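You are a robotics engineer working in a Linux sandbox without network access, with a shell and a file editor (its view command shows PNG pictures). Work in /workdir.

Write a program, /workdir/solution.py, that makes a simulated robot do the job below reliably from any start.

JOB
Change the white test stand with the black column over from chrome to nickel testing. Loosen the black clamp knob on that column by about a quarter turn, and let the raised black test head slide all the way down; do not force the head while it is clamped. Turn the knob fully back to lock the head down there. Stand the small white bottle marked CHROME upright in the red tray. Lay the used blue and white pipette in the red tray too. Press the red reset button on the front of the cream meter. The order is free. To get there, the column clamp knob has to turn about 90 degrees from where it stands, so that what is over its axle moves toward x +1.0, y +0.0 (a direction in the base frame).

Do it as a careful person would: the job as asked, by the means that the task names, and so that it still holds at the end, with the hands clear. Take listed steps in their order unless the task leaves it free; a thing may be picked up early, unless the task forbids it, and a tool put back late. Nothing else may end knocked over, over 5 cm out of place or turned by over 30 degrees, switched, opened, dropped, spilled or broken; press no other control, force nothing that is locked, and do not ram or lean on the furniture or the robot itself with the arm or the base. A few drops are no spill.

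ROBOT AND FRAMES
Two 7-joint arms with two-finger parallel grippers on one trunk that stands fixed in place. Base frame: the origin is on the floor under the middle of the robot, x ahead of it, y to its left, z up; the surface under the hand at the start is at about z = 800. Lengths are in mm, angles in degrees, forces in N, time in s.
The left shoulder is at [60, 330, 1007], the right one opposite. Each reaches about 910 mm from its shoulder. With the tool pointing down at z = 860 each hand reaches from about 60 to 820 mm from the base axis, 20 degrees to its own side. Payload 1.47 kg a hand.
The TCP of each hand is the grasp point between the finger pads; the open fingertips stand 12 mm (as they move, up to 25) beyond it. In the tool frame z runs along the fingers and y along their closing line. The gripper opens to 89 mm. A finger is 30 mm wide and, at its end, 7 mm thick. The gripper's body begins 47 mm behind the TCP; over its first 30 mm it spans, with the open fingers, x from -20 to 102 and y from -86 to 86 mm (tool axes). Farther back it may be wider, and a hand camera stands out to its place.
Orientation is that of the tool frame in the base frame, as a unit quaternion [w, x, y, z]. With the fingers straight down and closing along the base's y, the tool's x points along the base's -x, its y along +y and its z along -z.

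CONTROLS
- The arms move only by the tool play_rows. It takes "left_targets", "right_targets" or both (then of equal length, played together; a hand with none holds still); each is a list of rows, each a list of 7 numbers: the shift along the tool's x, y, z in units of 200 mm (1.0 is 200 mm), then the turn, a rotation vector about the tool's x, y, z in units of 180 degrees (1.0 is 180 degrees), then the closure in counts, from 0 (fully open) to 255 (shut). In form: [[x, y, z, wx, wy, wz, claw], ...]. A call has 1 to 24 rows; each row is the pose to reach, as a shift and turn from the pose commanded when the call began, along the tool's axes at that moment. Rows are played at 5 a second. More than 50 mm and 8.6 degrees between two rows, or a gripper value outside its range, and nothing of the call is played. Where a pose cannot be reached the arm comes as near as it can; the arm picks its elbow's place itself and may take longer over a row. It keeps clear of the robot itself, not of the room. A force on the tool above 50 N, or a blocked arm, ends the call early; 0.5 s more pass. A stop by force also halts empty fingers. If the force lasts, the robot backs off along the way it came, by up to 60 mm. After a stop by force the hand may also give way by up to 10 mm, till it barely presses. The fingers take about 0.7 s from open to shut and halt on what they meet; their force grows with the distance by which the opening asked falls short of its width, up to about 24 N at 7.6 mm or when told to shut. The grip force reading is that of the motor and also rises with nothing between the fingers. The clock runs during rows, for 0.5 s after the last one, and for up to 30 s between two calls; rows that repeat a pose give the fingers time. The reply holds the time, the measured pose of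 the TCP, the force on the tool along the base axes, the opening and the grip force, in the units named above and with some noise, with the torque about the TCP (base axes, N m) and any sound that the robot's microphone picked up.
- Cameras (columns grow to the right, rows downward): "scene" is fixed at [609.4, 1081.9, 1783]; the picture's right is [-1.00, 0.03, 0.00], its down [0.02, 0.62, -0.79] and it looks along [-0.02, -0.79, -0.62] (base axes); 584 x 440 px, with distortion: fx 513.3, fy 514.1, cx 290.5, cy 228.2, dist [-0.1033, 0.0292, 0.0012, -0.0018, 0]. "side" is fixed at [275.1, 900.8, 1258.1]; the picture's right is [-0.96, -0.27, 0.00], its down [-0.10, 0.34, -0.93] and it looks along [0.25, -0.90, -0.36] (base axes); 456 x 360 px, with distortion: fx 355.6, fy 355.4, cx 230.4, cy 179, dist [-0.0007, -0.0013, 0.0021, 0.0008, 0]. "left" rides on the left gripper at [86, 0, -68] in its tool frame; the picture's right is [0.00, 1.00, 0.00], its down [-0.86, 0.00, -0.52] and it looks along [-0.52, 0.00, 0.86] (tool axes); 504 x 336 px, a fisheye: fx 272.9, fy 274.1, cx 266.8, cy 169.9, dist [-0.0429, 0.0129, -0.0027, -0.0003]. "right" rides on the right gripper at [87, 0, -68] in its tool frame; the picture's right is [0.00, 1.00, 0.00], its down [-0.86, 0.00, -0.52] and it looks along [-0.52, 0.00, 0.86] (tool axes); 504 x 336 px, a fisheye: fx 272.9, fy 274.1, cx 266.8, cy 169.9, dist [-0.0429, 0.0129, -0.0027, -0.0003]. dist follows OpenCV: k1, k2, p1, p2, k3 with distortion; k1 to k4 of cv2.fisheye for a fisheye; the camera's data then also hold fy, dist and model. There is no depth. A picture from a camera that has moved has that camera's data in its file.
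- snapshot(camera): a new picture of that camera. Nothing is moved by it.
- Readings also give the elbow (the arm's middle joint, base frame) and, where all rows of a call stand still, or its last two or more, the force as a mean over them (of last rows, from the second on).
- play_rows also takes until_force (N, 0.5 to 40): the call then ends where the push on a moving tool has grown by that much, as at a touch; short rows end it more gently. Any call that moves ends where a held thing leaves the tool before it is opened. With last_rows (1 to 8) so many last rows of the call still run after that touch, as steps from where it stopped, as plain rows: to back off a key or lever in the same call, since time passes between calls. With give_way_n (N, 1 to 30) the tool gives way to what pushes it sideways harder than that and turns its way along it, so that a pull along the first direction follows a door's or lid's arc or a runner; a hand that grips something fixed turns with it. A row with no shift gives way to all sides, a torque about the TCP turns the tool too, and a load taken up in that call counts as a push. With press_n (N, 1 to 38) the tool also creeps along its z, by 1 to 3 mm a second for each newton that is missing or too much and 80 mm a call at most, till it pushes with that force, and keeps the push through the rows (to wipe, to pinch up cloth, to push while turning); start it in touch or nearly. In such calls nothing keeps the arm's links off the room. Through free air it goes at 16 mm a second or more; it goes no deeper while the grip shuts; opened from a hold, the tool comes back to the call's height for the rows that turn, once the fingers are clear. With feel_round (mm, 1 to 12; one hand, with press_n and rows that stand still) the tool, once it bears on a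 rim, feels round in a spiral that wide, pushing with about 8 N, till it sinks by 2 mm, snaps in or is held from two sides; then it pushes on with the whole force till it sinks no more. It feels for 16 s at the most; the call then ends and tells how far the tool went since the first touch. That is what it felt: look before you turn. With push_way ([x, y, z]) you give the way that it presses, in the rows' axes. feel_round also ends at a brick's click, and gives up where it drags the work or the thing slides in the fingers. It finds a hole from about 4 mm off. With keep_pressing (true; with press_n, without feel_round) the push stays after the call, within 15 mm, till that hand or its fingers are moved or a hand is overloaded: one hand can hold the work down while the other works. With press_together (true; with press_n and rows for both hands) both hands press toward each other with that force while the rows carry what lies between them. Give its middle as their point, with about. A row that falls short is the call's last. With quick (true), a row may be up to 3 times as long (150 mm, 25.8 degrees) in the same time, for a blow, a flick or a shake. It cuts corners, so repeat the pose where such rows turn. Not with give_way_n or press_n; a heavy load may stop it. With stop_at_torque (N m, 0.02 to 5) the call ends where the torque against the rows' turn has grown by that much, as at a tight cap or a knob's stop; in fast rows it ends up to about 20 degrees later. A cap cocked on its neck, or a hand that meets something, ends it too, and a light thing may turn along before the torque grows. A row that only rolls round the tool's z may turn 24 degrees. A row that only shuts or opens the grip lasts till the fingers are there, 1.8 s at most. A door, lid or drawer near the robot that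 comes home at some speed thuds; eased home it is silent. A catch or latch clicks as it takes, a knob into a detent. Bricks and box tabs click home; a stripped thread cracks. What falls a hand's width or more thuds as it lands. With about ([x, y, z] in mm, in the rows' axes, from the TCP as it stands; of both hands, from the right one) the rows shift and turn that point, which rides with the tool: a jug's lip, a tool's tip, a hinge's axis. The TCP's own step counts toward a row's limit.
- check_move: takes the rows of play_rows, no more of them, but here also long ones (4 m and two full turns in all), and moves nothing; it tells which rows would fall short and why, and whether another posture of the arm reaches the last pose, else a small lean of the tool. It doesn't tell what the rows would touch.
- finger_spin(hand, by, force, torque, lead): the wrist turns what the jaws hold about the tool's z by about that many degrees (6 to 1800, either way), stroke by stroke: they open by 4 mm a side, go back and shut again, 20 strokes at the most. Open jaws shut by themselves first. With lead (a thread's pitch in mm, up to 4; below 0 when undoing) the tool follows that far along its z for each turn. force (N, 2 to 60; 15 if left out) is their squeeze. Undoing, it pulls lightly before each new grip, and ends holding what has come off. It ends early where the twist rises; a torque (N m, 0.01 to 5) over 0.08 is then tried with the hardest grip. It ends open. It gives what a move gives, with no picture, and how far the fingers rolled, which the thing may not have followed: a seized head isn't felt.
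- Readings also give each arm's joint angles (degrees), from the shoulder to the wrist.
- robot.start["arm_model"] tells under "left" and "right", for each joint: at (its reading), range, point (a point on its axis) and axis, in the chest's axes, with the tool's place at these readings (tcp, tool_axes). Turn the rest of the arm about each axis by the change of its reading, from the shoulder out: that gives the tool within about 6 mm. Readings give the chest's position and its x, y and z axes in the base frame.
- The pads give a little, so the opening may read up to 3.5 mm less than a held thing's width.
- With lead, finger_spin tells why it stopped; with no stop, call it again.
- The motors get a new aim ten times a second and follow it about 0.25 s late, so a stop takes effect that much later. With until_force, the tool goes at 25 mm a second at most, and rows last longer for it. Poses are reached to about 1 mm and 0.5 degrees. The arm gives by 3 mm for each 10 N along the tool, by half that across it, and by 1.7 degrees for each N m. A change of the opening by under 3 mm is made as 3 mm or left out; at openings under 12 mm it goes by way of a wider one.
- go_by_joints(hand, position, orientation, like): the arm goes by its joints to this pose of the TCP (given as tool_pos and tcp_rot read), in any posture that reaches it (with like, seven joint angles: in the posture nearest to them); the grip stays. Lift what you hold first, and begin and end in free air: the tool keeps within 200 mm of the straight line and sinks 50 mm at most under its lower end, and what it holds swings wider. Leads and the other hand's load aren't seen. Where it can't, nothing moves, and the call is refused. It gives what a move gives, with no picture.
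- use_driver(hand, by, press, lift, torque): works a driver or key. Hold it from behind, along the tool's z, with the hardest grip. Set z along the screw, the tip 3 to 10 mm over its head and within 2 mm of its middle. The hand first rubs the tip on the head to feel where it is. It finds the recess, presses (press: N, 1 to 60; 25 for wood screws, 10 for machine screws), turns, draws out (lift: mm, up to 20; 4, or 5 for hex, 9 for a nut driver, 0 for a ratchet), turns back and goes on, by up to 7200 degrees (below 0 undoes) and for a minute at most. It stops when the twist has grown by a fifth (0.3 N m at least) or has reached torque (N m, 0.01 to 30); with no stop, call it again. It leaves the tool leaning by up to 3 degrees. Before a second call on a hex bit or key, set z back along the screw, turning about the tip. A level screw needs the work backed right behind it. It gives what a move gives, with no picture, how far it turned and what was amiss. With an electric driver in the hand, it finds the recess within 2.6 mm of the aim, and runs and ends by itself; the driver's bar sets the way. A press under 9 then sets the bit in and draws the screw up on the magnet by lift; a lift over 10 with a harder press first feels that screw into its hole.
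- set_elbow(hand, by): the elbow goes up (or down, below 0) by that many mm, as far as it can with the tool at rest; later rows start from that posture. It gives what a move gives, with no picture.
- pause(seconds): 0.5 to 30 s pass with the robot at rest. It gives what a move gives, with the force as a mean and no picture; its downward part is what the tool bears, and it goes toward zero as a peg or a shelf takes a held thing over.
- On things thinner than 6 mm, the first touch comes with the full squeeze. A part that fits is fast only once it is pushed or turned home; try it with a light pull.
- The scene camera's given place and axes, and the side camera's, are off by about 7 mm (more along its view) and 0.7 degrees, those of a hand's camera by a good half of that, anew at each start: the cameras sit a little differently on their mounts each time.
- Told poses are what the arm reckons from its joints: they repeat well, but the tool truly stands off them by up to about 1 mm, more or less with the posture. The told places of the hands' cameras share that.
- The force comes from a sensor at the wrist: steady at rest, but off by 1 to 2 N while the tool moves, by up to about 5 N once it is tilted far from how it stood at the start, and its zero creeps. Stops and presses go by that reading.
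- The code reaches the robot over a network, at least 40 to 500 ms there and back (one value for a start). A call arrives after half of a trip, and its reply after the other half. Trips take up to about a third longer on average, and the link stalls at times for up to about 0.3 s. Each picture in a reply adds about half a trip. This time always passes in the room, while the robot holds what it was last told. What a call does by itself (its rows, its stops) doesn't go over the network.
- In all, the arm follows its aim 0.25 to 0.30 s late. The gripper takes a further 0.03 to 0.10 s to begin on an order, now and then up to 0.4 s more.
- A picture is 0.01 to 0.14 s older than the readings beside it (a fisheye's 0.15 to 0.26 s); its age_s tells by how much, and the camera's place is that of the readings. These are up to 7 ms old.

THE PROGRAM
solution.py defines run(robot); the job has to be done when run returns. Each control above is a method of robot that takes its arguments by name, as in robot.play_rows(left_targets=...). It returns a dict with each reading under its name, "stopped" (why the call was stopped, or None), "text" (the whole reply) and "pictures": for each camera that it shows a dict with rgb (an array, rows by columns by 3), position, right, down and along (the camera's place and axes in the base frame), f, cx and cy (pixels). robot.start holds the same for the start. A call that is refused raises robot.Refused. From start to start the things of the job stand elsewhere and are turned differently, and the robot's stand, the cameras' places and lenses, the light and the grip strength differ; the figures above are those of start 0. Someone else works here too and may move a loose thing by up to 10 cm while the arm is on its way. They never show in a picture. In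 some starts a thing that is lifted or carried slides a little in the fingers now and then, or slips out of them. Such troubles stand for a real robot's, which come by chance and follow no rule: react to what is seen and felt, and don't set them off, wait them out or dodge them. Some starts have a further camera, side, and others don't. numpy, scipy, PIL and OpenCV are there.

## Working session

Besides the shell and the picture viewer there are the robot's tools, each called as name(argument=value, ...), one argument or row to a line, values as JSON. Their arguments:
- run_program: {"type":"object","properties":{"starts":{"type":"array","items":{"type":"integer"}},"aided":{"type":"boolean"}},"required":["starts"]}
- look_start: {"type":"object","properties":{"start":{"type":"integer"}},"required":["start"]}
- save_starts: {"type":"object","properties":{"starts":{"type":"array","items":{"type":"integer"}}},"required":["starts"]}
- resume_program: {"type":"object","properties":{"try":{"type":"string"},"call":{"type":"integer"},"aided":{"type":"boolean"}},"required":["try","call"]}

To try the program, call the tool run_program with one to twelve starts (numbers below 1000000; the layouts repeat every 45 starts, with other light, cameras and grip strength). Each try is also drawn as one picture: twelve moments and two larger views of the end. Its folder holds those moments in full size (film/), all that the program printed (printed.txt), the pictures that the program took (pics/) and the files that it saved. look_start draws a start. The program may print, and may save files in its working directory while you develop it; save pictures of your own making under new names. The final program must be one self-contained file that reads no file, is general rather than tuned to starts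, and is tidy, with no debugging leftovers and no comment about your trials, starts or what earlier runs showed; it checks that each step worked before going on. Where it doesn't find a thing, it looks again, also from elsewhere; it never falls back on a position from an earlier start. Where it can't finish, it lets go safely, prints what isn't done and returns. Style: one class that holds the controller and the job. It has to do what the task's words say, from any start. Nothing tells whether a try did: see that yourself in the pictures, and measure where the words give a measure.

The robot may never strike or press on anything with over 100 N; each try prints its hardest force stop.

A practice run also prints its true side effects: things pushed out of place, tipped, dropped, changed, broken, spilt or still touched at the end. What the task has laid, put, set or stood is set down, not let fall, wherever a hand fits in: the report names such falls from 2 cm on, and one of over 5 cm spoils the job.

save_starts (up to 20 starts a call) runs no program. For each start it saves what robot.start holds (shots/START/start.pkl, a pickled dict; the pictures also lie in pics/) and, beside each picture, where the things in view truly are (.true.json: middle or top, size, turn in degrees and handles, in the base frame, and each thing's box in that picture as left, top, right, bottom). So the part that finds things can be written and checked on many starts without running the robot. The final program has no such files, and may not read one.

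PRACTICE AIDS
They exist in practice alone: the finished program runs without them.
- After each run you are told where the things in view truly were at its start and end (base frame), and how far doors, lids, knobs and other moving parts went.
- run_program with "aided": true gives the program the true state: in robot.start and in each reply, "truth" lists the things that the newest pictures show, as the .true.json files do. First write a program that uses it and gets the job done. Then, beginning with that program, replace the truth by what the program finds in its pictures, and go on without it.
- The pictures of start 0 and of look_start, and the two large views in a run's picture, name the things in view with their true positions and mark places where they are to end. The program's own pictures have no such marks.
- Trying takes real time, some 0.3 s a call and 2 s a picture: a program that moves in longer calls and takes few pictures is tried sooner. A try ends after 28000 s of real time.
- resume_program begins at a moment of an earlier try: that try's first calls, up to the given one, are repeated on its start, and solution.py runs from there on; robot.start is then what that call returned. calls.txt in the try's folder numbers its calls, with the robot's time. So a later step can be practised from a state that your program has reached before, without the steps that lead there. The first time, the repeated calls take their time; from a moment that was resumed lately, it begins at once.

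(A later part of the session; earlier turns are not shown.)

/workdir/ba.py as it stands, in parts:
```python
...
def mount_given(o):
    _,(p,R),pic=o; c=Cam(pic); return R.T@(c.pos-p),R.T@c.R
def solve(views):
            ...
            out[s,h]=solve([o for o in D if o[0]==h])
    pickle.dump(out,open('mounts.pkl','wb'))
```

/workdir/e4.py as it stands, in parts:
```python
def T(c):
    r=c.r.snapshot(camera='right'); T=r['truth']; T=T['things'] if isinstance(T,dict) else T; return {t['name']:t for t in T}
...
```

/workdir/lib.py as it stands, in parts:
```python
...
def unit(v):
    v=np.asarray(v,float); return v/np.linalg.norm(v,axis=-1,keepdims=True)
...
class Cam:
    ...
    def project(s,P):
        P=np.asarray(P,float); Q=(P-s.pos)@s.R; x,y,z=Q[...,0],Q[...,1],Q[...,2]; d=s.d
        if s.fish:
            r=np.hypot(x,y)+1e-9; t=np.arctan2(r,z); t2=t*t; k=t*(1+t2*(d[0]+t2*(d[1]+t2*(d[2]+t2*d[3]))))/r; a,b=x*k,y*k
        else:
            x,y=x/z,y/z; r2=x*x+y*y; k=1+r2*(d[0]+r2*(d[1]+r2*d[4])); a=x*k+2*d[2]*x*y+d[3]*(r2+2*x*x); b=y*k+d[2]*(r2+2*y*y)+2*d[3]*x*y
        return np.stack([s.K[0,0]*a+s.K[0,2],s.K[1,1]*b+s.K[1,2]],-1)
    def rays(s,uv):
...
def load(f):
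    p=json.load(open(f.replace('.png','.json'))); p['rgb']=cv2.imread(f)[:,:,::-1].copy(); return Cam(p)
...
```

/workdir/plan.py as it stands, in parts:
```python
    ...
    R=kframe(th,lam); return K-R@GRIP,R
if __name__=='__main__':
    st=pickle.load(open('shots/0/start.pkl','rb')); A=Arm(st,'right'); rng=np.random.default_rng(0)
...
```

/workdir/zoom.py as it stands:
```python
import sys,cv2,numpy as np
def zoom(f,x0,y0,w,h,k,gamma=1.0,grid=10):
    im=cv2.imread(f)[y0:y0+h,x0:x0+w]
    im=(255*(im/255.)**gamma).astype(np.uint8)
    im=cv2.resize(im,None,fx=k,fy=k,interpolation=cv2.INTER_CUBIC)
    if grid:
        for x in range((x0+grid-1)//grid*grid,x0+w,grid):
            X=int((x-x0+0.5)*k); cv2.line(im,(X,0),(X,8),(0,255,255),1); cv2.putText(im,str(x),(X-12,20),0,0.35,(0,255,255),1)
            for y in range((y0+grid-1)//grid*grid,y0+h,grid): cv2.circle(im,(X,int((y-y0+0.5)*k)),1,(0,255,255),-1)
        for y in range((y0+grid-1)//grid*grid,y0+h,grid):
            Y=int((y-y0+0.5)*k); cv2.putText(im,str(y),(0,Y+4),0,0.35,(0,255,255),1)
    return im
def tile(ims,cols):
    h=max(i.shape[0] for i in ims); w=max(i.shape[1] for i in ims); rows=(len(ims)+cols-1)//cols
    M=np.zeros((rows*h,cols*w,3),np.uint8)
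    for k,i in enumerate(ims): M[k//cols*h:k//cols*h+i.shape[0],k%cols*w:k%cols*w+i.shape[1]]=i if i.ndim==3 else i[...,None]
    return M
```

run_program(
  starts=[22],
  aided=true,
)

```text
start 22: the program ran to its end; ended at 82 s after 70 calls; force stops 0; side effects: none; picture: runs/008_start22/film.png
truly, at the start (base frame, mm): column clamp knob middle [751.0, -174.0, 1007.0], turned to 0.0 degrees (shut 0.0, open 180.0); test head middle [670.0, -236.0, 1019.0], slid to 90.0 (shut 0.0, open 100.0); chrome electrolyte bottle middle [437.0, -163.0, 847.0], turned -73.0 degrees; reject tray top [380.0, 379.0, 804.0], turned -20.0 degrees; pipette middle [378.0, -37.0, 810.0], turned -163.0 degrees; bottle cap middle [437.0, -163.0, 888.0], turned -73.0 degrees; bottle cap middle [452.0, -280.0, 888.0], turned -123.0 degrees; test cell middle [613.0, -254.0, 971.0], slid to -2.0 (shut -2.0, open 4.0); end point knob middle [525.0, 32.0, 863.0], turned to 0.0 degrees (shut -60.0, open 60.0); balance knob middle [524.0, -33.0, 865.0], turned to 0.0 degrees (shut -120.0, open 120.0); nickel electrolyte bottle middle [452.0, -280.0, 847.0], turned -123.0 degrees; left tilt foot middle [534.0, 205.0, 819.0], turned to -0.0 degrees (shut 0.0, open 95.0); pipette plunger middle [260.0, -73.0, 811.0], slid to -0.0 (shut 0.0, open 15.0); spanner middle [582.0, -229.0, 856.0], turned -82.0 degrees; right tilt foot middle [527.0, -43.0, 819.0], turned to -0.0 degrees (shut 0.0, open 95.0); rubber pad middle [575.0, -238.0, 845.0], turned -90.0 degrees
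truly, at the end (base frame, mm): column clamp knob middle [751.0, -174.0, 1007.0], turned to -0.0 degrees (shut 0.0, open 180.0); test head middle [670.0, -236.0, 1019.0], slid to 90.0 (shut 0.0, open 100.0); chrome electrolyte bottle middle [437.0, -163.0, 847.0], turned -73.0 degrees; reject tray top [380.0, 379.0, 804.0], turned -20.0 degrees; pipette middle [378.0, -37.0, 810.0], turned -163.0 degrees; reset button middle [525.0, -7.0, 860.0], slid to -0.0 (shut 0.0, open 2.0); balance knob middle [524.0, -33.0, 865.0], turned to 0.0 degrees (shut -120.0, open 120.0); end point knob middle [526.0, 32.0, 863.0], turned to 0.0 degrees (shut -60.0, open 60.0); list key middle [535.0, 63.0, 879.0], slid to -0.0 (shut 0.0, open 2.0); mode key middle [533.0, 63.0, 857.0], slid to -0.0 (shut 0.0, open 2.0); right tilt foot middle [527.0, -43.0, 819.0], turned to -0.0 degrees (shut 0.0, open 95.0); start key middle [533.0, 81.0, 857.0], slid to -0.0 (shut 0.0, open 2.0); save key middle [534.0, 100.0, 857.0], slid to -0.0 (shut 0.0, open 2.0); bottle cap middle [437.0, -163.0, 888.0], turned -73.0 degrees; crocodile clip middle [599.0, -95.0, 842.0], turned -158.0 degrees; clip lever middle [609.0, -103.0, 842.0], turned to -0.0 degrees (shut 0.0, open 26.0)
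truly, parts that move: column clamp knob turns from 0 (shut) to 180 (open) degrees: 0 at the start, 0 to 0 on the way, -0 at the end; test head slides from 0 (shut) to 100 (open) mm: 90 at the start, 90 to 90 on the way, 90 at the end; test cell slides from -2 (shut) to 4 (open) mm: -2 at the start, -2 to -2 on the way, -2 at the end; end point knob turns from -60 (shut) to 60 (open) degrees: 0 at the start, 0 to 0 on the way, 0 at the end; balance knob turns from -120 (shut) to 120 (open) degrees: 0 at the start, 0 to 0 on the way, 0 at the end; left tilt foot turns from 0 (shut) to 95 (open) degrees: -0 at the start, -0 to -0 on the way, -0 at the end; pipette plunger slides from 0 (shut) to 15 (open) mm: -0 at the start, -0 to -0 on the way, -0 at the end; right tilt foot turns from 0 (shut) to 95 (open) degrees: -0 at the start, -0 to -0 on the way, -0 at the end
 t 42.5 p [426.7, -275.0, 894.6] F [-0.2, -0.5, -0.3] M [0.04, -0.07, 0.05] w 88.8 0.0 
 t 46.0 p [430.1, -267.3, 895.1] F [-0.1, -0.4, -0.3] M [0.02, -0.05, 0.05] w 88.8 0.1 
{'name': 'reset button', 'centre': [524.0, -7.0, 860.0], 'handles': [[521.0, -7.0, 860.0]], 'moves': 'slides', 'axis': [0.99, -0.03, -0.13], 'now': -0.0, 'shut_open': [0.0, 2.0]}
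 t 57.4 p [487.2, -7.1, 876.6] F [-0.4, -0.5, -0.2] M [0.06, -0.08, 0.04] w 0.0 17.6 
 t 60.5 p [495.1, -6.8, 875.5] F [-0.3, -0.6, -0.5] M [0.06, -0.09, 0.05] w 0.0 17.2 
None []
 t 62.2 p [496.0, -7.3, 876.1] F [-0.7, -0.5, -0.2] M [0.06, -0.09, 0.06] w 0.0 17.8 
None []
 t 63.9 p [496.7, -6.5, 876.3] F [-0.9, -0.3, 0.5] M [0.06, -0.09, 0.05] w 0.0 17.6 
None []
 t 65.6 p [497.7, -6.8, 876.1] F [-1.7, 0.8, 1.7] M [0.06, -0.12, 0.06] w 0.0 17.0 
None []
 t 67.1 p [498.7, -7.1, 876.3] F [-2.1, 0.1, 0.7] M [0.07, -0.06, 0.06] w 0.0 17.0 
None ['heard: click']
 t 68.7 p [499.2, -7.0, 876.2] F [-2.2, -1.6, 2.0] M [0.02, -0.11, 0.0] w 0.0 17.0 
None []
 t 70.4 p [499.4, -7.0, 876.2] F [-3.1, -0.8, 2.1] M [0.03, -0.12, 0.02] w 0.0 17.0 
None []
 t 71.9 p [499.7, -6.8, 876.2] F [-5.6, -2.0, 3.1] M [0.01, -0.1, -0.01] w 0.0 17.2 
None []
 t 73.4 p [500.7, -6.4, 877.0] F [-6.7, -1.5, 3.6] M [0.01, -0.11, 0.0] w 0.0 17.1 
None []
 t 75.0 p [500.9, -6.2, 877.0] F [-8.6, -2.6, 5.1] M [-0.01, -0.09, -0.03] w 0.0 17.2 
None []
```

```bash
cd /workdir; python3 - <<'E'
from zoom import *
import glob
F=sorted(glob.glob('runs/008_start22/pics/0*_right.png'))[1:]
print([f[-13:-10] for f in F])
ims=[cv2.rotate(zoom(f,195,70,140,200,2.7,1.5,0),cv2.ROTATE_180) for f in F[:10]]
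cv2.imwrite('v/a.png',tile(ims,5))
ims=[cv2.imread(F[i]) for i in (10,11,16,-1)]
cv2.imwrite('v/b.png',tile(ims,2))
E
```

```text
['006', '009', '013', '016', '020', '023', '027', '030', '038', '043', '049', '054', '056', '059', '061', '063', '065', '068', '070', '072', '075', '077', '083']
```

View /workdir/v/a.png

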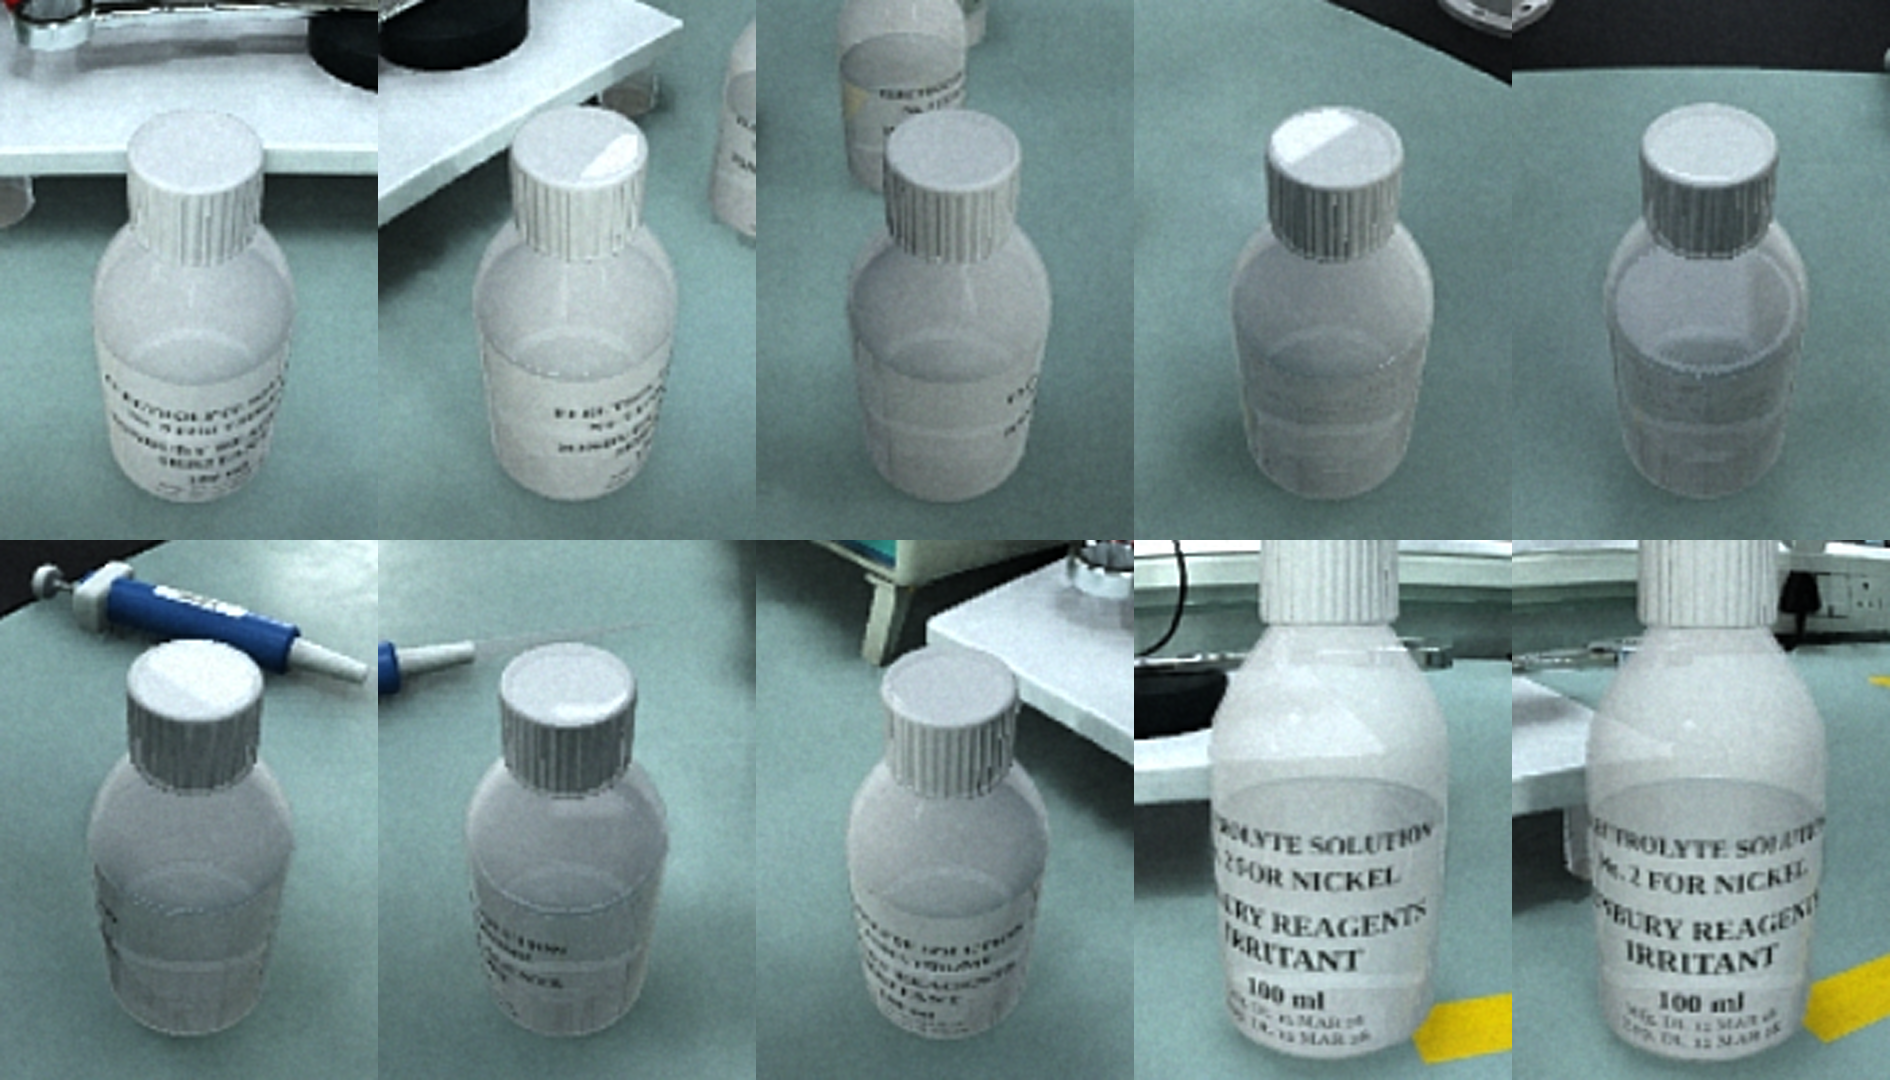

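View /workdir/v/b.png

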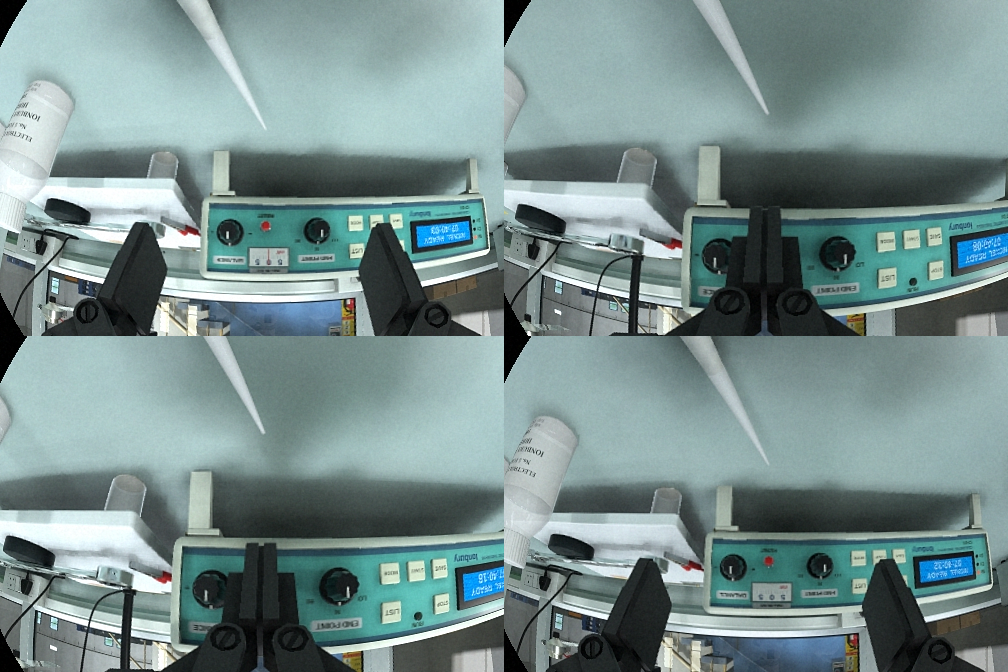

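```bash
cd /workdir; python3 - <<'E'
from zoom import *
ims=[cv2.imread(f'shots/{s}/pics/000_right.png')[60:300,20:420] for s in range(1,45,2)][:20]
cv2.imwrite('v/a.png',tile(ims,5))
E
```

```text
(no output)
```

View /workdir/v/a.png

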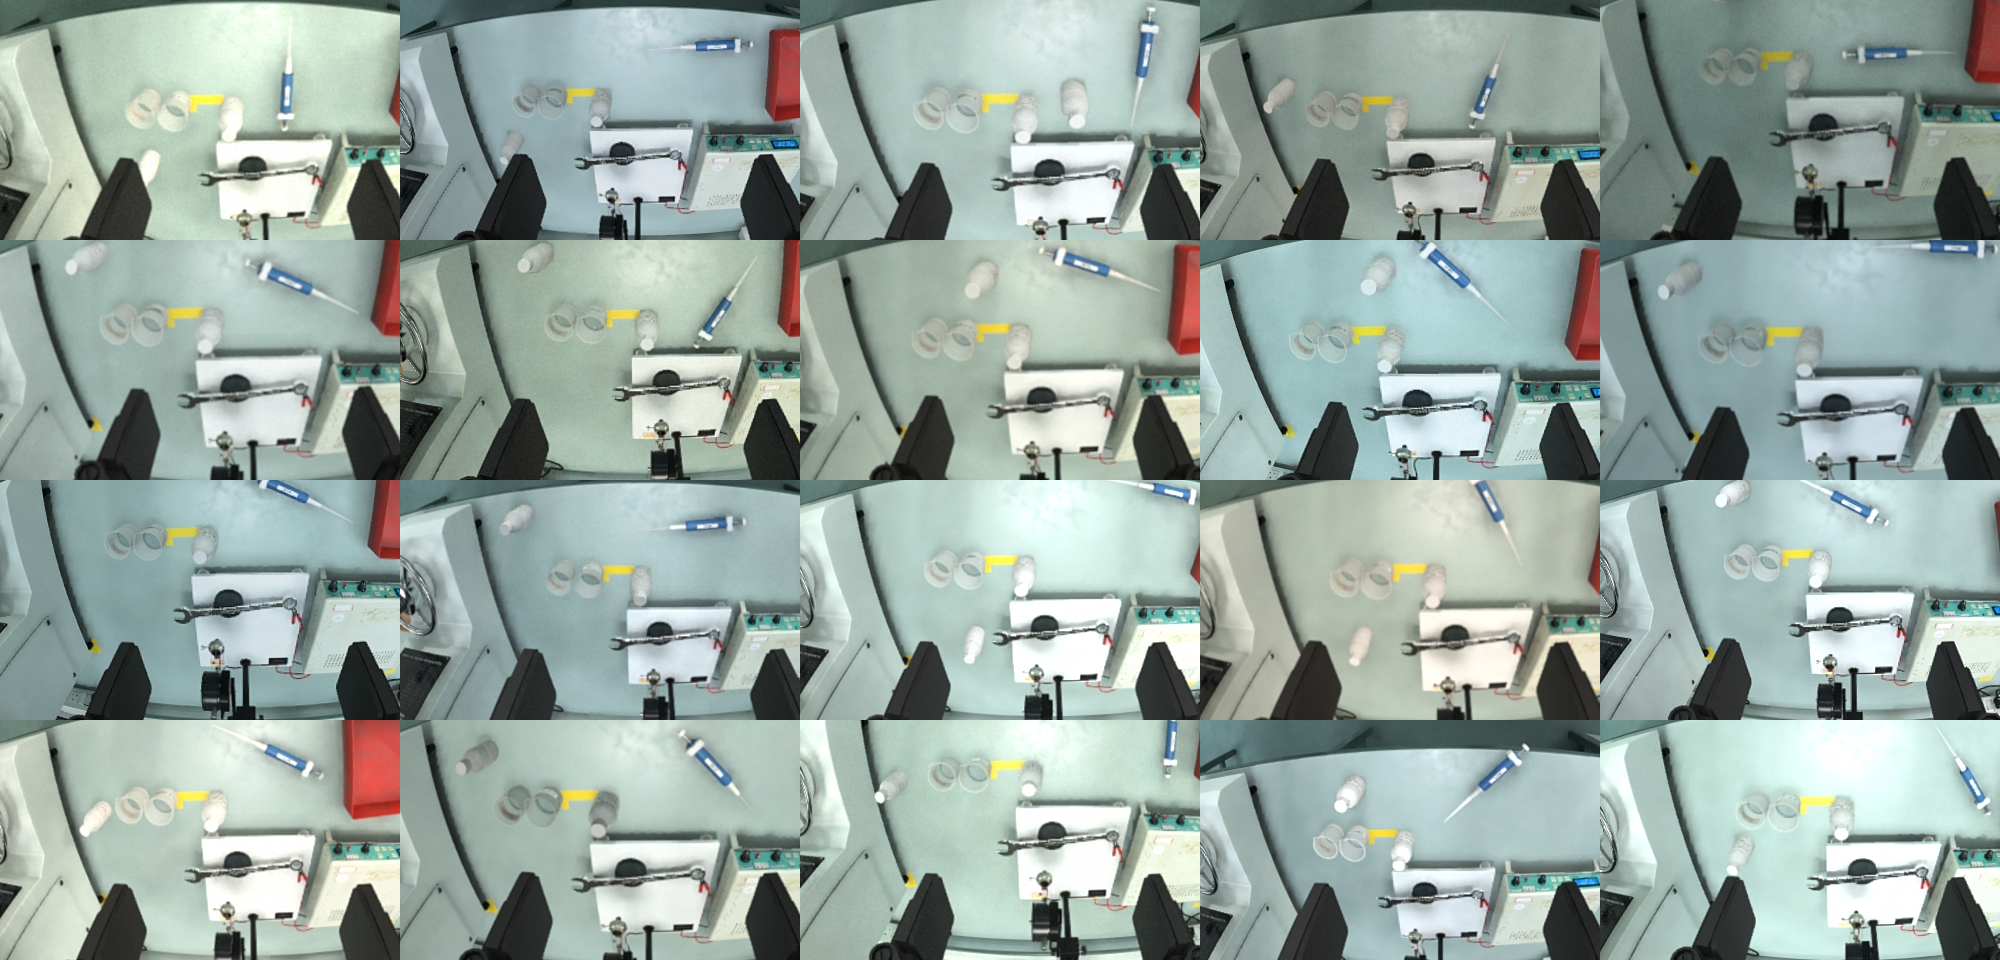

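```bash
cd /workdir; python3 - <<'E'
from zoom import *
ims=[]
for s in list(range(1,45,2))[:20]:
    im=cv2.GaussianBlur(cv2.imread(f'shots/{s}/pics/000_right.png').astype(np.float32),(0,0),1.0)[60:300,20:420]+4
    c=np.log(im[...,2]/im[...,1]); b=np.median(c[30:110,100:300])
    ims.append(np.clip(60+(c-b)*1500,0,255).astype(np.uint8))
cv2.imwrite('v/a.png',cv2.resize(tile(ims,5),None,fx=.85,fy=.85,interpolation=cv2.INTER_AREA))
E
```

```text
(no output)
```

View /workdir/v/a.png

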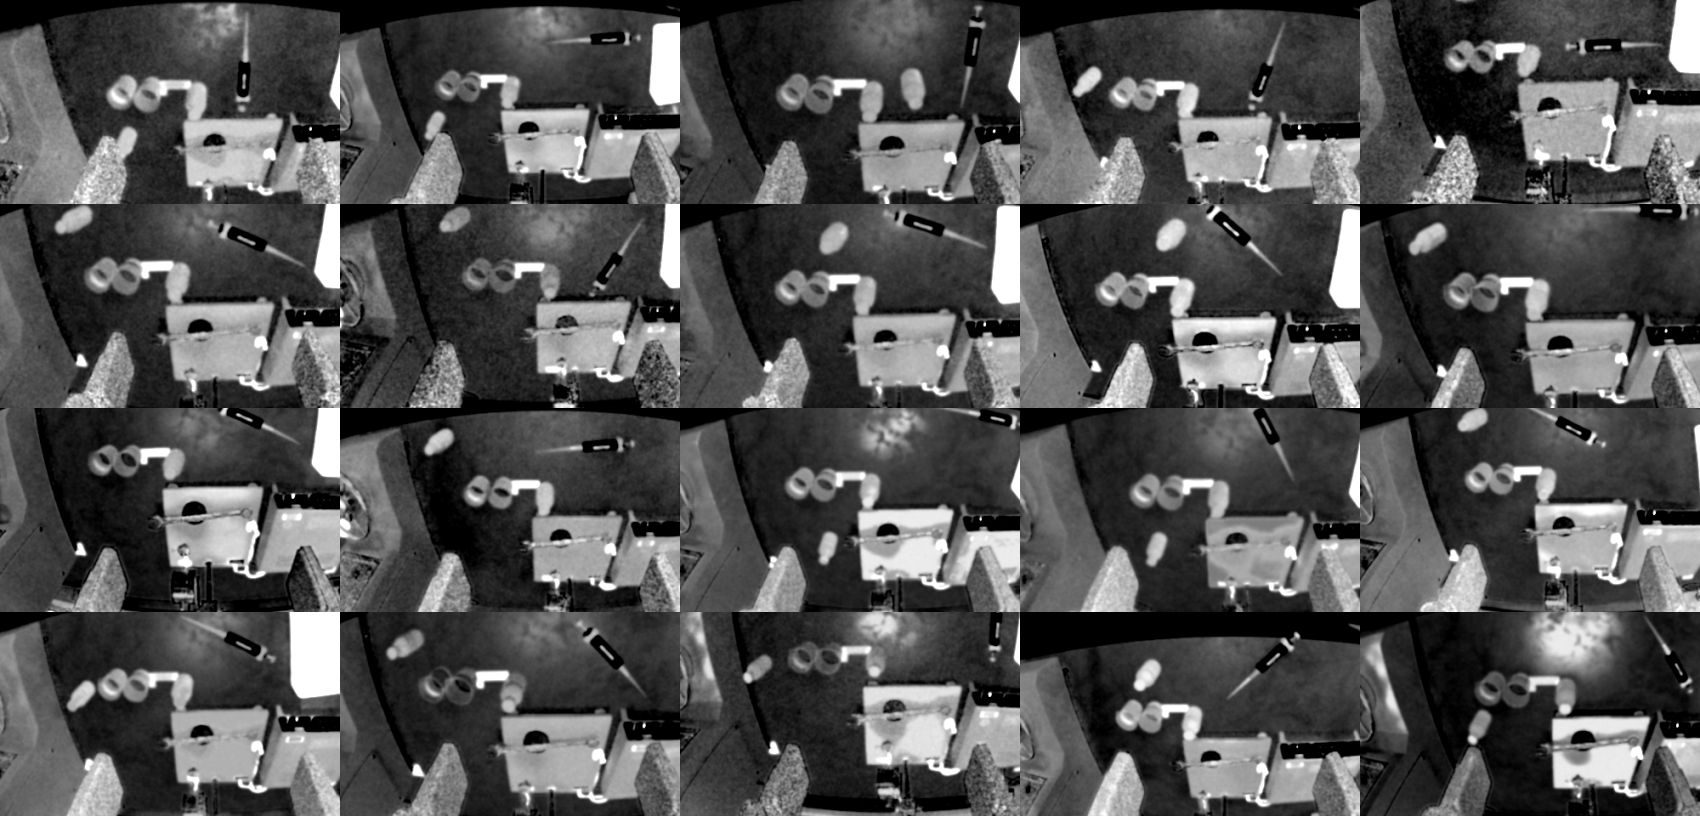

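```bash
cd /workdir; python3 - <<'E'
from ba import *
for s in (0,9):
    D=pickle.load(open(f'runs/005_start{s}/cal.pkl','rb'))
    for h in ('right','left'):
        V=[o for o in D if o[0]==h]
        if s==0: print(np.array([np.r_[mount_given(o)[0],np.degrees(Rot.from_matrix(CAM_R.T@mount_given(o)[1]).as_rotvec())*10, o[1][1]@(mount_given(o)[0]-[86,0,-68.9])] for o in V]))
        W=[]
        for n,(p,R),pic in V:
            c=Cam(pic); Rt=c.R@CAM_R.T; W.append((n,(c.pos-Rt@np.array([86,0,-68.9]),Rt),pic))
        solve(W)
E
```

```text
[[ 86.   -0.9 -69.   -0.5  -0.3   0.1   0.   -0.9   0.1]
 [ 85.7  -0.7 -68.6  -0.6  -0.6  -2.    0.4  -0.7  -0.2]
 [ 85.9  -1.  -68.9   0.4  -0.5  -0.8   0.5  -0.8  -0. ]
 [ 86.6  -0.9 -68.9   0.2  -0.4  -0.6   0.3  -1.   -0. ]
 [ 86.6  -0.8 -68.7   1.1  -0.6  -1.1   0.4  -0.9  -0.2]
 [ 86.6  -0.9 -69.    0.4  -0.1  -0.3  -0.1  -1.1   0.2]
 [ 85.6  -0.5 -68.6  -0.3   0.4  -0.8   0.2  -0.6  -0.1]
 [ 85.7   0.2 -68.9  -0.1  -0.5  -1.    0.3  -0.1  -0. ]
 [ 86.2   0.9 -69.2  -1.3  -0.3  -0.2   0.8   0.4   0.3]
 [ 86.3   0.6 -68.8  -0.7   0.7   0.3   0.6   0.2  -0. ]
 [ 86.    0.8 -69.2  -0.9   0.2   0.8   0.8  -0.1   0.3]
 [ 85.7   0.1 -69.1  -0.4  -0.5   0.1   0.3  -0.2   0.1]]
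n 2543 rms 0.39 given [ 86.   -0.  -68.9] true [ 84.2   1.8 -61.4] rot deg [-0.31, -0.05, -0.19] sd [0.24, 0.16, 0.37, 0.04, 0.05, 0.08] spread given [0. 0. 0.]
[[ 84.4   1.4 -69.    0.   -0.9  -0.8   1.6   1.4   0.1]
 [ 84.1   1.4 -68.5   0.3  -0.8  -0.9   1.9   1.4   0.2]
 [ 84.    0.5 -68.7  -0.6  -1.   -0.6   1.6   1.3   0.2]
 [ 84.1  -0.7 -69.1   0.   -0.8  -0.6   1.8   1.    0.2]
 [ 84.7  -1.8 -69.5   0.7   0.1  -0.7   2.1   0.7   0.3]
 [ 84.3   0.4 -69.7   0.2  -1.3  -0.6   1.5   1.1   0.5]
 [ 85.1   2.4 -68.8  -0.6  -0.7  -0.7   1.8   1.8   0.1]
 [ 86.4   2.5 -69.1  -0.5  -0.1   0.    1.7   1.9   0.2]
 [ 87.1   2.  -69.   -0.7   0.2  -0.7   1.3   1.9   0.3]
 [ 87.1   2.3 -69.4  -0.2  -0.1  -0.1   1.6   1.9   0.7]
 [ 85.6   2.7 -68.9  -0.6  -0.1  -1.    2.3   1.5   0.2]
 [ 84.5   1.6 -70.    0.5  -0.3  -0.6   1.8   1.5   0.7]]
n 2248 rms 0.41 given [ 86.    0.  -68.9] true [ 89.3  -0.2 -72.4] rot deg [-0.3, 0.33, -0.34] sd [0.32, 0.22, 0.45, 0.05, 0.07, 0.08] spread given [0. 0. 0.]
n 1916 rms 0.41 given [ 86.    0.  -68.9] true [ 84.4   5.6 -68.2] rot deg [-0.46, -0.21, -0.02] sd [0.27, 0.17, 0.44, 0.06, 0.06, 0.1] spread given [0. 0. 0.]
n 2513 rms 0.36 given [ 86.    0.  -68.9] true [ 80.1  -1.9 -61.1] rot deg [-0.21, 0.41, -0.25] sd [0.18, 0.11, 0.29, 0.04, 0.04, 0.06] spread given [0. 0. 0.]
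```

```bash
cd /workdir; cat > fing.py <<'E'
from lib import *
from scipy.optimize import least_squares
from scipy.ndimage import map_coordinates
def outline(m,half=44.45):
    zt,xw,zt2,y1,y2,xn=m; A=[];T=[];N=[]
    for s in (-1,1):
        for a,b,out,n in (((-9,half,zt),(8,half,zt),(0,0,1),8),((-xw,half,-12),(-xw,half,4),(-1,0,0),8),((xn,half+2.3,zt2),(xn,half+4.3,zt2),(0,0,1),3),((xn,half+y1,-3),(xn,half+y1,7),(0,1,0),6),((xn,half+y2,-23),(xn,half+y2,-9),(0,1,0),7)):
            f=np.array([1,s,1]); A+=list(np.linspace(a,b,n)*f); T+=[unit(np.subtract(b,a))*f]*n; N+=[np.array(out)*f]*n
    return np.array(A),np.array(T),np.array(N)
def samp(im,uv): return map_coordinates(im,[uv[...,1],uv[...,0]],order=1,mode='nearest')
def normals(c,A,T,N):
    u=c.project(A); t=unit(c.project(A+T*.1)-u); n=np.stack([t[:,1],-t[:,0]],1); n*=np.sign(np.sum(n*(c.project(A+N*.1)-u),1))[:,None]; return u,n
def edges(g,u,n,w=4):
    s=np.arange(-w,w+.01,.25); P=samp(g,u[:,None]+s[None,:,None]*n[:,None]); d=np.maximum(np.diff(P,axis=1),0); sm=(s[1:]+s[:-1])/2
    d=np.maximum(d-0.3*d.max(1,keepdims=True),0); return u+n*((d*sm).sum(1)/(d.sum(1)+1e-6))[:,None],P[:,-1]-P[:,0]
def calib(pics,m,pos0=np.array([86,0,-68.9])):
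    g=np.mean([p['rgb'].astype(np.float32).mean(2) for p in pics],0); c=Cam(pics[0]); c.pos=pos0.copy(); c.R=CAM_R.copy()
    A,T,N=outline(m); u,n=normals(c,A,T,N); lg=np.log(cv2.GaussianBlur(g,(0,0),1.2)+10)
    G=np.stack(np.meshgrid(*[np.arange(-14,14.1,1.)]*3),-1).reshape(-1,3); U=c.project(A[::2]-G[:,None])
    sc=np.minimum(samp(lg,U+2*n[::2])-samp(lg,U-2*n[::2]),0.6).mean(1); x=np.r_[G[sc.argmax()],0,0,0,0]
    def setc(x): c.pos=pos0+x[:3]; c.R=CAM_R@Rot.from_rotvec(np.radians(x[3:6])).as_matrix()
    for it in range(3):
        setc(x); u,n=normals(c,A,T,N); e,k=edges(g,u,n); ok=k>20
        def res(x):
            setc(x); return np.r_[(np.sum((c.project(A)-e)*n,1)+x[6])[ok],x[3:6]*1.5,x[6]*.3]
        s=least_squares(res,x,loss='soft_l1',f_scale=0.3); x=s.x
    setc(x); return c.pos,c.R,x,np.std(s.fun[:-4]),(e,n,ok)
if __name__=='__main__':
    M=pickle.load(open('mounts.pkl','rb')); m=np.array([10.6,14.7,9.4,6.3,7.2,15.]); data=[]
    for s in (0,4,9):
        D=pickle.load(open(f'runs/005_start{s}/cal.pkl','rb'))
        for h in ('right','left'): data.append((M[s,h],[o[2] for o in D if o[0]==h]))
    E=[calib(p,m)[4] for _,p in data]
    def res(v):
        A=outline(np.r_[v[:5],15])[0]; out=[]
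        for i,((pos,R),p) in enumerate(data):
            x=v[5+7*i:12+7*i]; c=Cam(p[0]); c.pos=pos+x[:3]; c.R=R@Rot.from_rotvec(np.radians(x[3:6])).as_matrix(); e,n,ok=E[i]
            out+=[(np.sum((c.project(A)-e)*n,1)+x[6])[ok],x[:3]*.5,x[3:6]*4,[x[6]*.5]]
        return np.concatenate(out)
    s=least_squares(res,np.r_[m[:5],np.zeros(42)],loss='soft_l1',f_scale=.3); m=np.r_[s.x[:5],15]; print(np.round(m,2).tolist(),np.std(s.fun))
    for (pos,R),p in data:
        for q in (p,p[:3]):
            P,Rc,x,sd,_=calib(q,m); Q=np.array([[-7,0,11.],[-40,0,100],[-90,0,200]]); c1=Cam(p[0]); c1.pos,c1.R=pos,R
            err=(P+((Q-pos)@R)@Rc.T)-Q
            print(P,pos,x[3:],'%.2f'%sd,'err',err.ravel())
E
python3 fing.py
```

```text
[10.17, 14.13, 10.45, 7.79, 8.7, 15.0] 0.2694261271650455
[ 85.    0.7 -60.8] [ 84.1   2.  -59.6] [-0.2  0.3 -0.3 -0. ] 0.11 err [ 1.  -0.7 -1.   1.2 -0.2 -1.   1.4  0.4 -0.9]
[ 85.    0.8 -60.7] [ 84.1   2.  -59.6] [-0.2  0.2 -0.3  0. ] 0.20 err [ 1.  -0.7 -1.   1.1 -0.2 -1.   1.2  0.4 -0.9]
[ 87.4  -0.3 -70.4] [ 90.    0.  -72.1] [ 0.4  0.3 -0.3 -0.1] 0.13 err [-1.5 -0.2  2.9 -0.5 -0.1  3.3  0.8  0.1  3.9]
[ 87.4  -0.  -70.5] [ 90.    0.  -72.1] [ 0.5  0.2 -0.2 -0. ] 0.31 err [-1.5 -0.2  2.9 -0.3 -0.3  3.3  1.  -0.4  4. ]
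[ 87.6   1.  -73.8] [ 87.7   1.4 -72.4] [ 0.2  0.2 -0.1  0.1] 0.16 err [ 0.8  0.  -0.3  1.8  0.4  0.   2.9  0.8  0.6]
[ 87.6   1.  -73.7] [ 87.7   1.4 -72.4] [ 0.2  0.2 -0.1  0.1] 0.16 err [ 0.8  0.  -0.3  1.8  0.4  0.   2.8  0.8  0.5]
[ 84.2  -1.2 -67.7] [ 83.7  -1.7 -67.6] [-0.1 -0.1  0.  -0.2] 0.11 err [ 0.4  0.2 -0.1  0.4  0.  -0.2  0.3 -0.2 -0.2]
[ 84.2  -1.1 -67.6] [ 83.7  -1.7 -67.6] [-0.1 -0.1  0.  -0.2] 0.14 err [ 0.4  0.2 -0.1  0.4 -0.  -0.2  0.3 -0.3 -0.2]
[ 83.9   3.  -66.3] [ 84.1   5.2 -65.7] [-0.2  0.8 -0.1 -0.2] 0.30 err [-0.  -0.3 -0.2  0.3  1.3 -0.1  0.7  3.1  0.1]
[ 83.9   3.  -66.2] [ 84.1   5.2 -65.7] [-0.3  0.8 -0.1 -0.2] 0.30 err [-0.  -0.3 -0.2  0.2  1.3 -0.1  0.6  3.1  0. ]
[ 80.9  -0.8 -58.1] [ 79.9  -2.4 -59.9] [-1.2  0.  -0.1 -0.1] 0.24 err [-0.1  0.5  0.4 -1.5 -0.2 -0.1 -3.1 -1.2 -0.9]
[ 80.7  -0.5 -58.4] [ 79.9  -2.4 -59.9] [-1.  -0.1 -0.  -0.1] 0.28 err [-0.   0.5  0.5 -1.2 -0.4  0.  -2.4 -1.6 -0.6]
```

```bash
cd /workdir; cat > ba2.py <<'E'
from lib import *
from fing import *
def solve(views,free,fw=0):
    sift=cv2.SIFT_create(contrastThreshold=0.012); F=[]
    mask=np.full((336,504),255,np.uint8); mask[205:,:185]=0; mask[205:,345:]=0; mask[:,:25]=0
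    for _,(p,R),pic in views:
        c=Cam(pic); g=cv2.resize(cv2.cvtColor(c.rgb,cv2.COLOR_RGB2GRAY),None,fx=2,fy=2,interpolation=cv2.INTER_CUBIC)
        k,d=sift.detectAndCompute(g,cv2.resize(mask,None,fx=2,fy=2)); uv=(np.array([x.pt for x in k])-0.25+0.5)/2-0.5
        F.append((c,uv,d,None,p,R))
    t0=np.array([86,0,-68.9]); R0=CAM_R; I=[];J=[];UA=[];UB=[]
    for i in range(len(F)):
        for j in range(i):
            m=cv2.BFMatcher().knnMatch(F[i][2],F[j][2],k=2); m=[(a.queryIdx,a.trainIdx) for a,b in m if a.distance<0.75*b.distance]
            if m and np.linalg.norm(F[i][0].pos-F[j][0].pos)>25:
                for a,b in m: I.append(i);J.append(j);UA.append(F[i][1][a]);UB.append(F[j][1][b])
    I,J,UA,UB=map(np.array,(I,J,UA,UB)); Ps=np.array([f[4] for f in F]); Rs=np.array([f[5] for f in F]); c=Cam(views[0][2]); K0=c.K.copy(); d0=c.d.copy()
    def res(x,keep=None):
        c.pos=t0+x[:3]; c.R=R0@Rot.from_rotvec(np.radians(x[3:6])).as_matrix(); c.K=K0.copy(); c.K[0,0]*=1+x[6]/100; c.K[1,1]*=1+x[6]/100; c.K[0,2]+=x[7]; c.K[1,2]+=x[8]; c.d=d0+[x[9]/100,0,0,0]
        C=Ps+Rs@c.pos; ra=np.einsum('nij,nj->ni',Rs[I],c.rays(UA)); rb=np.einsum('nij,nj->ni',Rs[J],c.rays(UB)); B=unit(C[J]-C[I]); na=np.cross(B,ra); nb=np.cross(B,rb)
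        r=273*np.sum(na*rb,1)/np.sqrt(np.sum(na*na,1)+np.sum(nb*nb,1))
        return r if keep is None else np.r_[r[keep],x[6:]*(0.01 if free else 1000)]
    x=np.zeros(10); keep=np.abs(res(x))<10
    for th in (4,1.5,1.0):
        s=least_squares(res,x,args=(keep,),loss='soft_l1',f_scale=0.4); x=s.x; keep=np.abs(res(x))<th
    cov=np.linalg.inv(s.jac.T@s.jac)*np.var(res(x,keep))
    print(keep.sum(),'%.3f'%np.std(res(x,keep)),np.round(x,2).tolist(),np.round(np.sqrt(np.diag(cov)),2).tolist())
    return c
out={}
for s in (0,4,9):
    D=pickle.load(open(f'runs/005_start{s}/cal.pkl','rb'))
    for h in ('right','left'): out[s,h]=solve([o for o in D if o[0]==h],True)
pickle.dump({k:(c.pos,c.R,c.K,c.d) for k,c in out.items()},open('mounts2.pkl','wb'))
E
python3 ba2.py
```

```text
2561 0.384 [1.35, 2.33, 3.27, -0.75, -0.07, -0.29, 1.81, 0.2, 2.22, 0.9] [0.52, 0.18, 0.72, 0.14, 0.09, 0.05, 0.21, 0.43, 0.8, 0.19]
2260 0.423 [11.8, -0.7, -14.51, 0.35, 0.52, -0.25, 3.29, 0.76, -3.89, 2.22] [0.8, 0.26, 1.07, 0.2, 0.14, 0.06, 0.32, 0.68, 1.17, 0.29]
1985 0.377 [4.66, 1.59, -9.21, -0.98, 0.13, -0.19, 1.52, 0.66, 2.63, 0.19] [0.52, 0.18, 0.91, 0.14, 0.11, 0.05, 0.2, 0.54, 0.77, 0.14]
1663 0.408 [1.23, -1.79, -6.26, -1.01, 0.2, -0.14, 1.98, 0.71, 4.9, 0.74] [0.66, 0.24, 1.05, 0.18, 0.14, 0.05, 0.26, 0.67, 0.98, 0.22]
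1912 0.395 [1.06, 5.41, -2.09, -0.3, -0.2, -0.15, 1.44, -0.14, -0.48, 1.23] [0.51, 0.17, 0.88, 0.17, 0.12, 0.06, 0.25, 0.57, 0.92, 0.22]
2501 0.392 [-3.14, -2.37, 4.46, -0.11, 0.58, -0.33, 1.65, 0.21, -1.06, 0.26] [0.41, 0.13, 0.68, 0.13, 0.1, 0.04, 0.2, 0.47, 0.68, 0.14]
```

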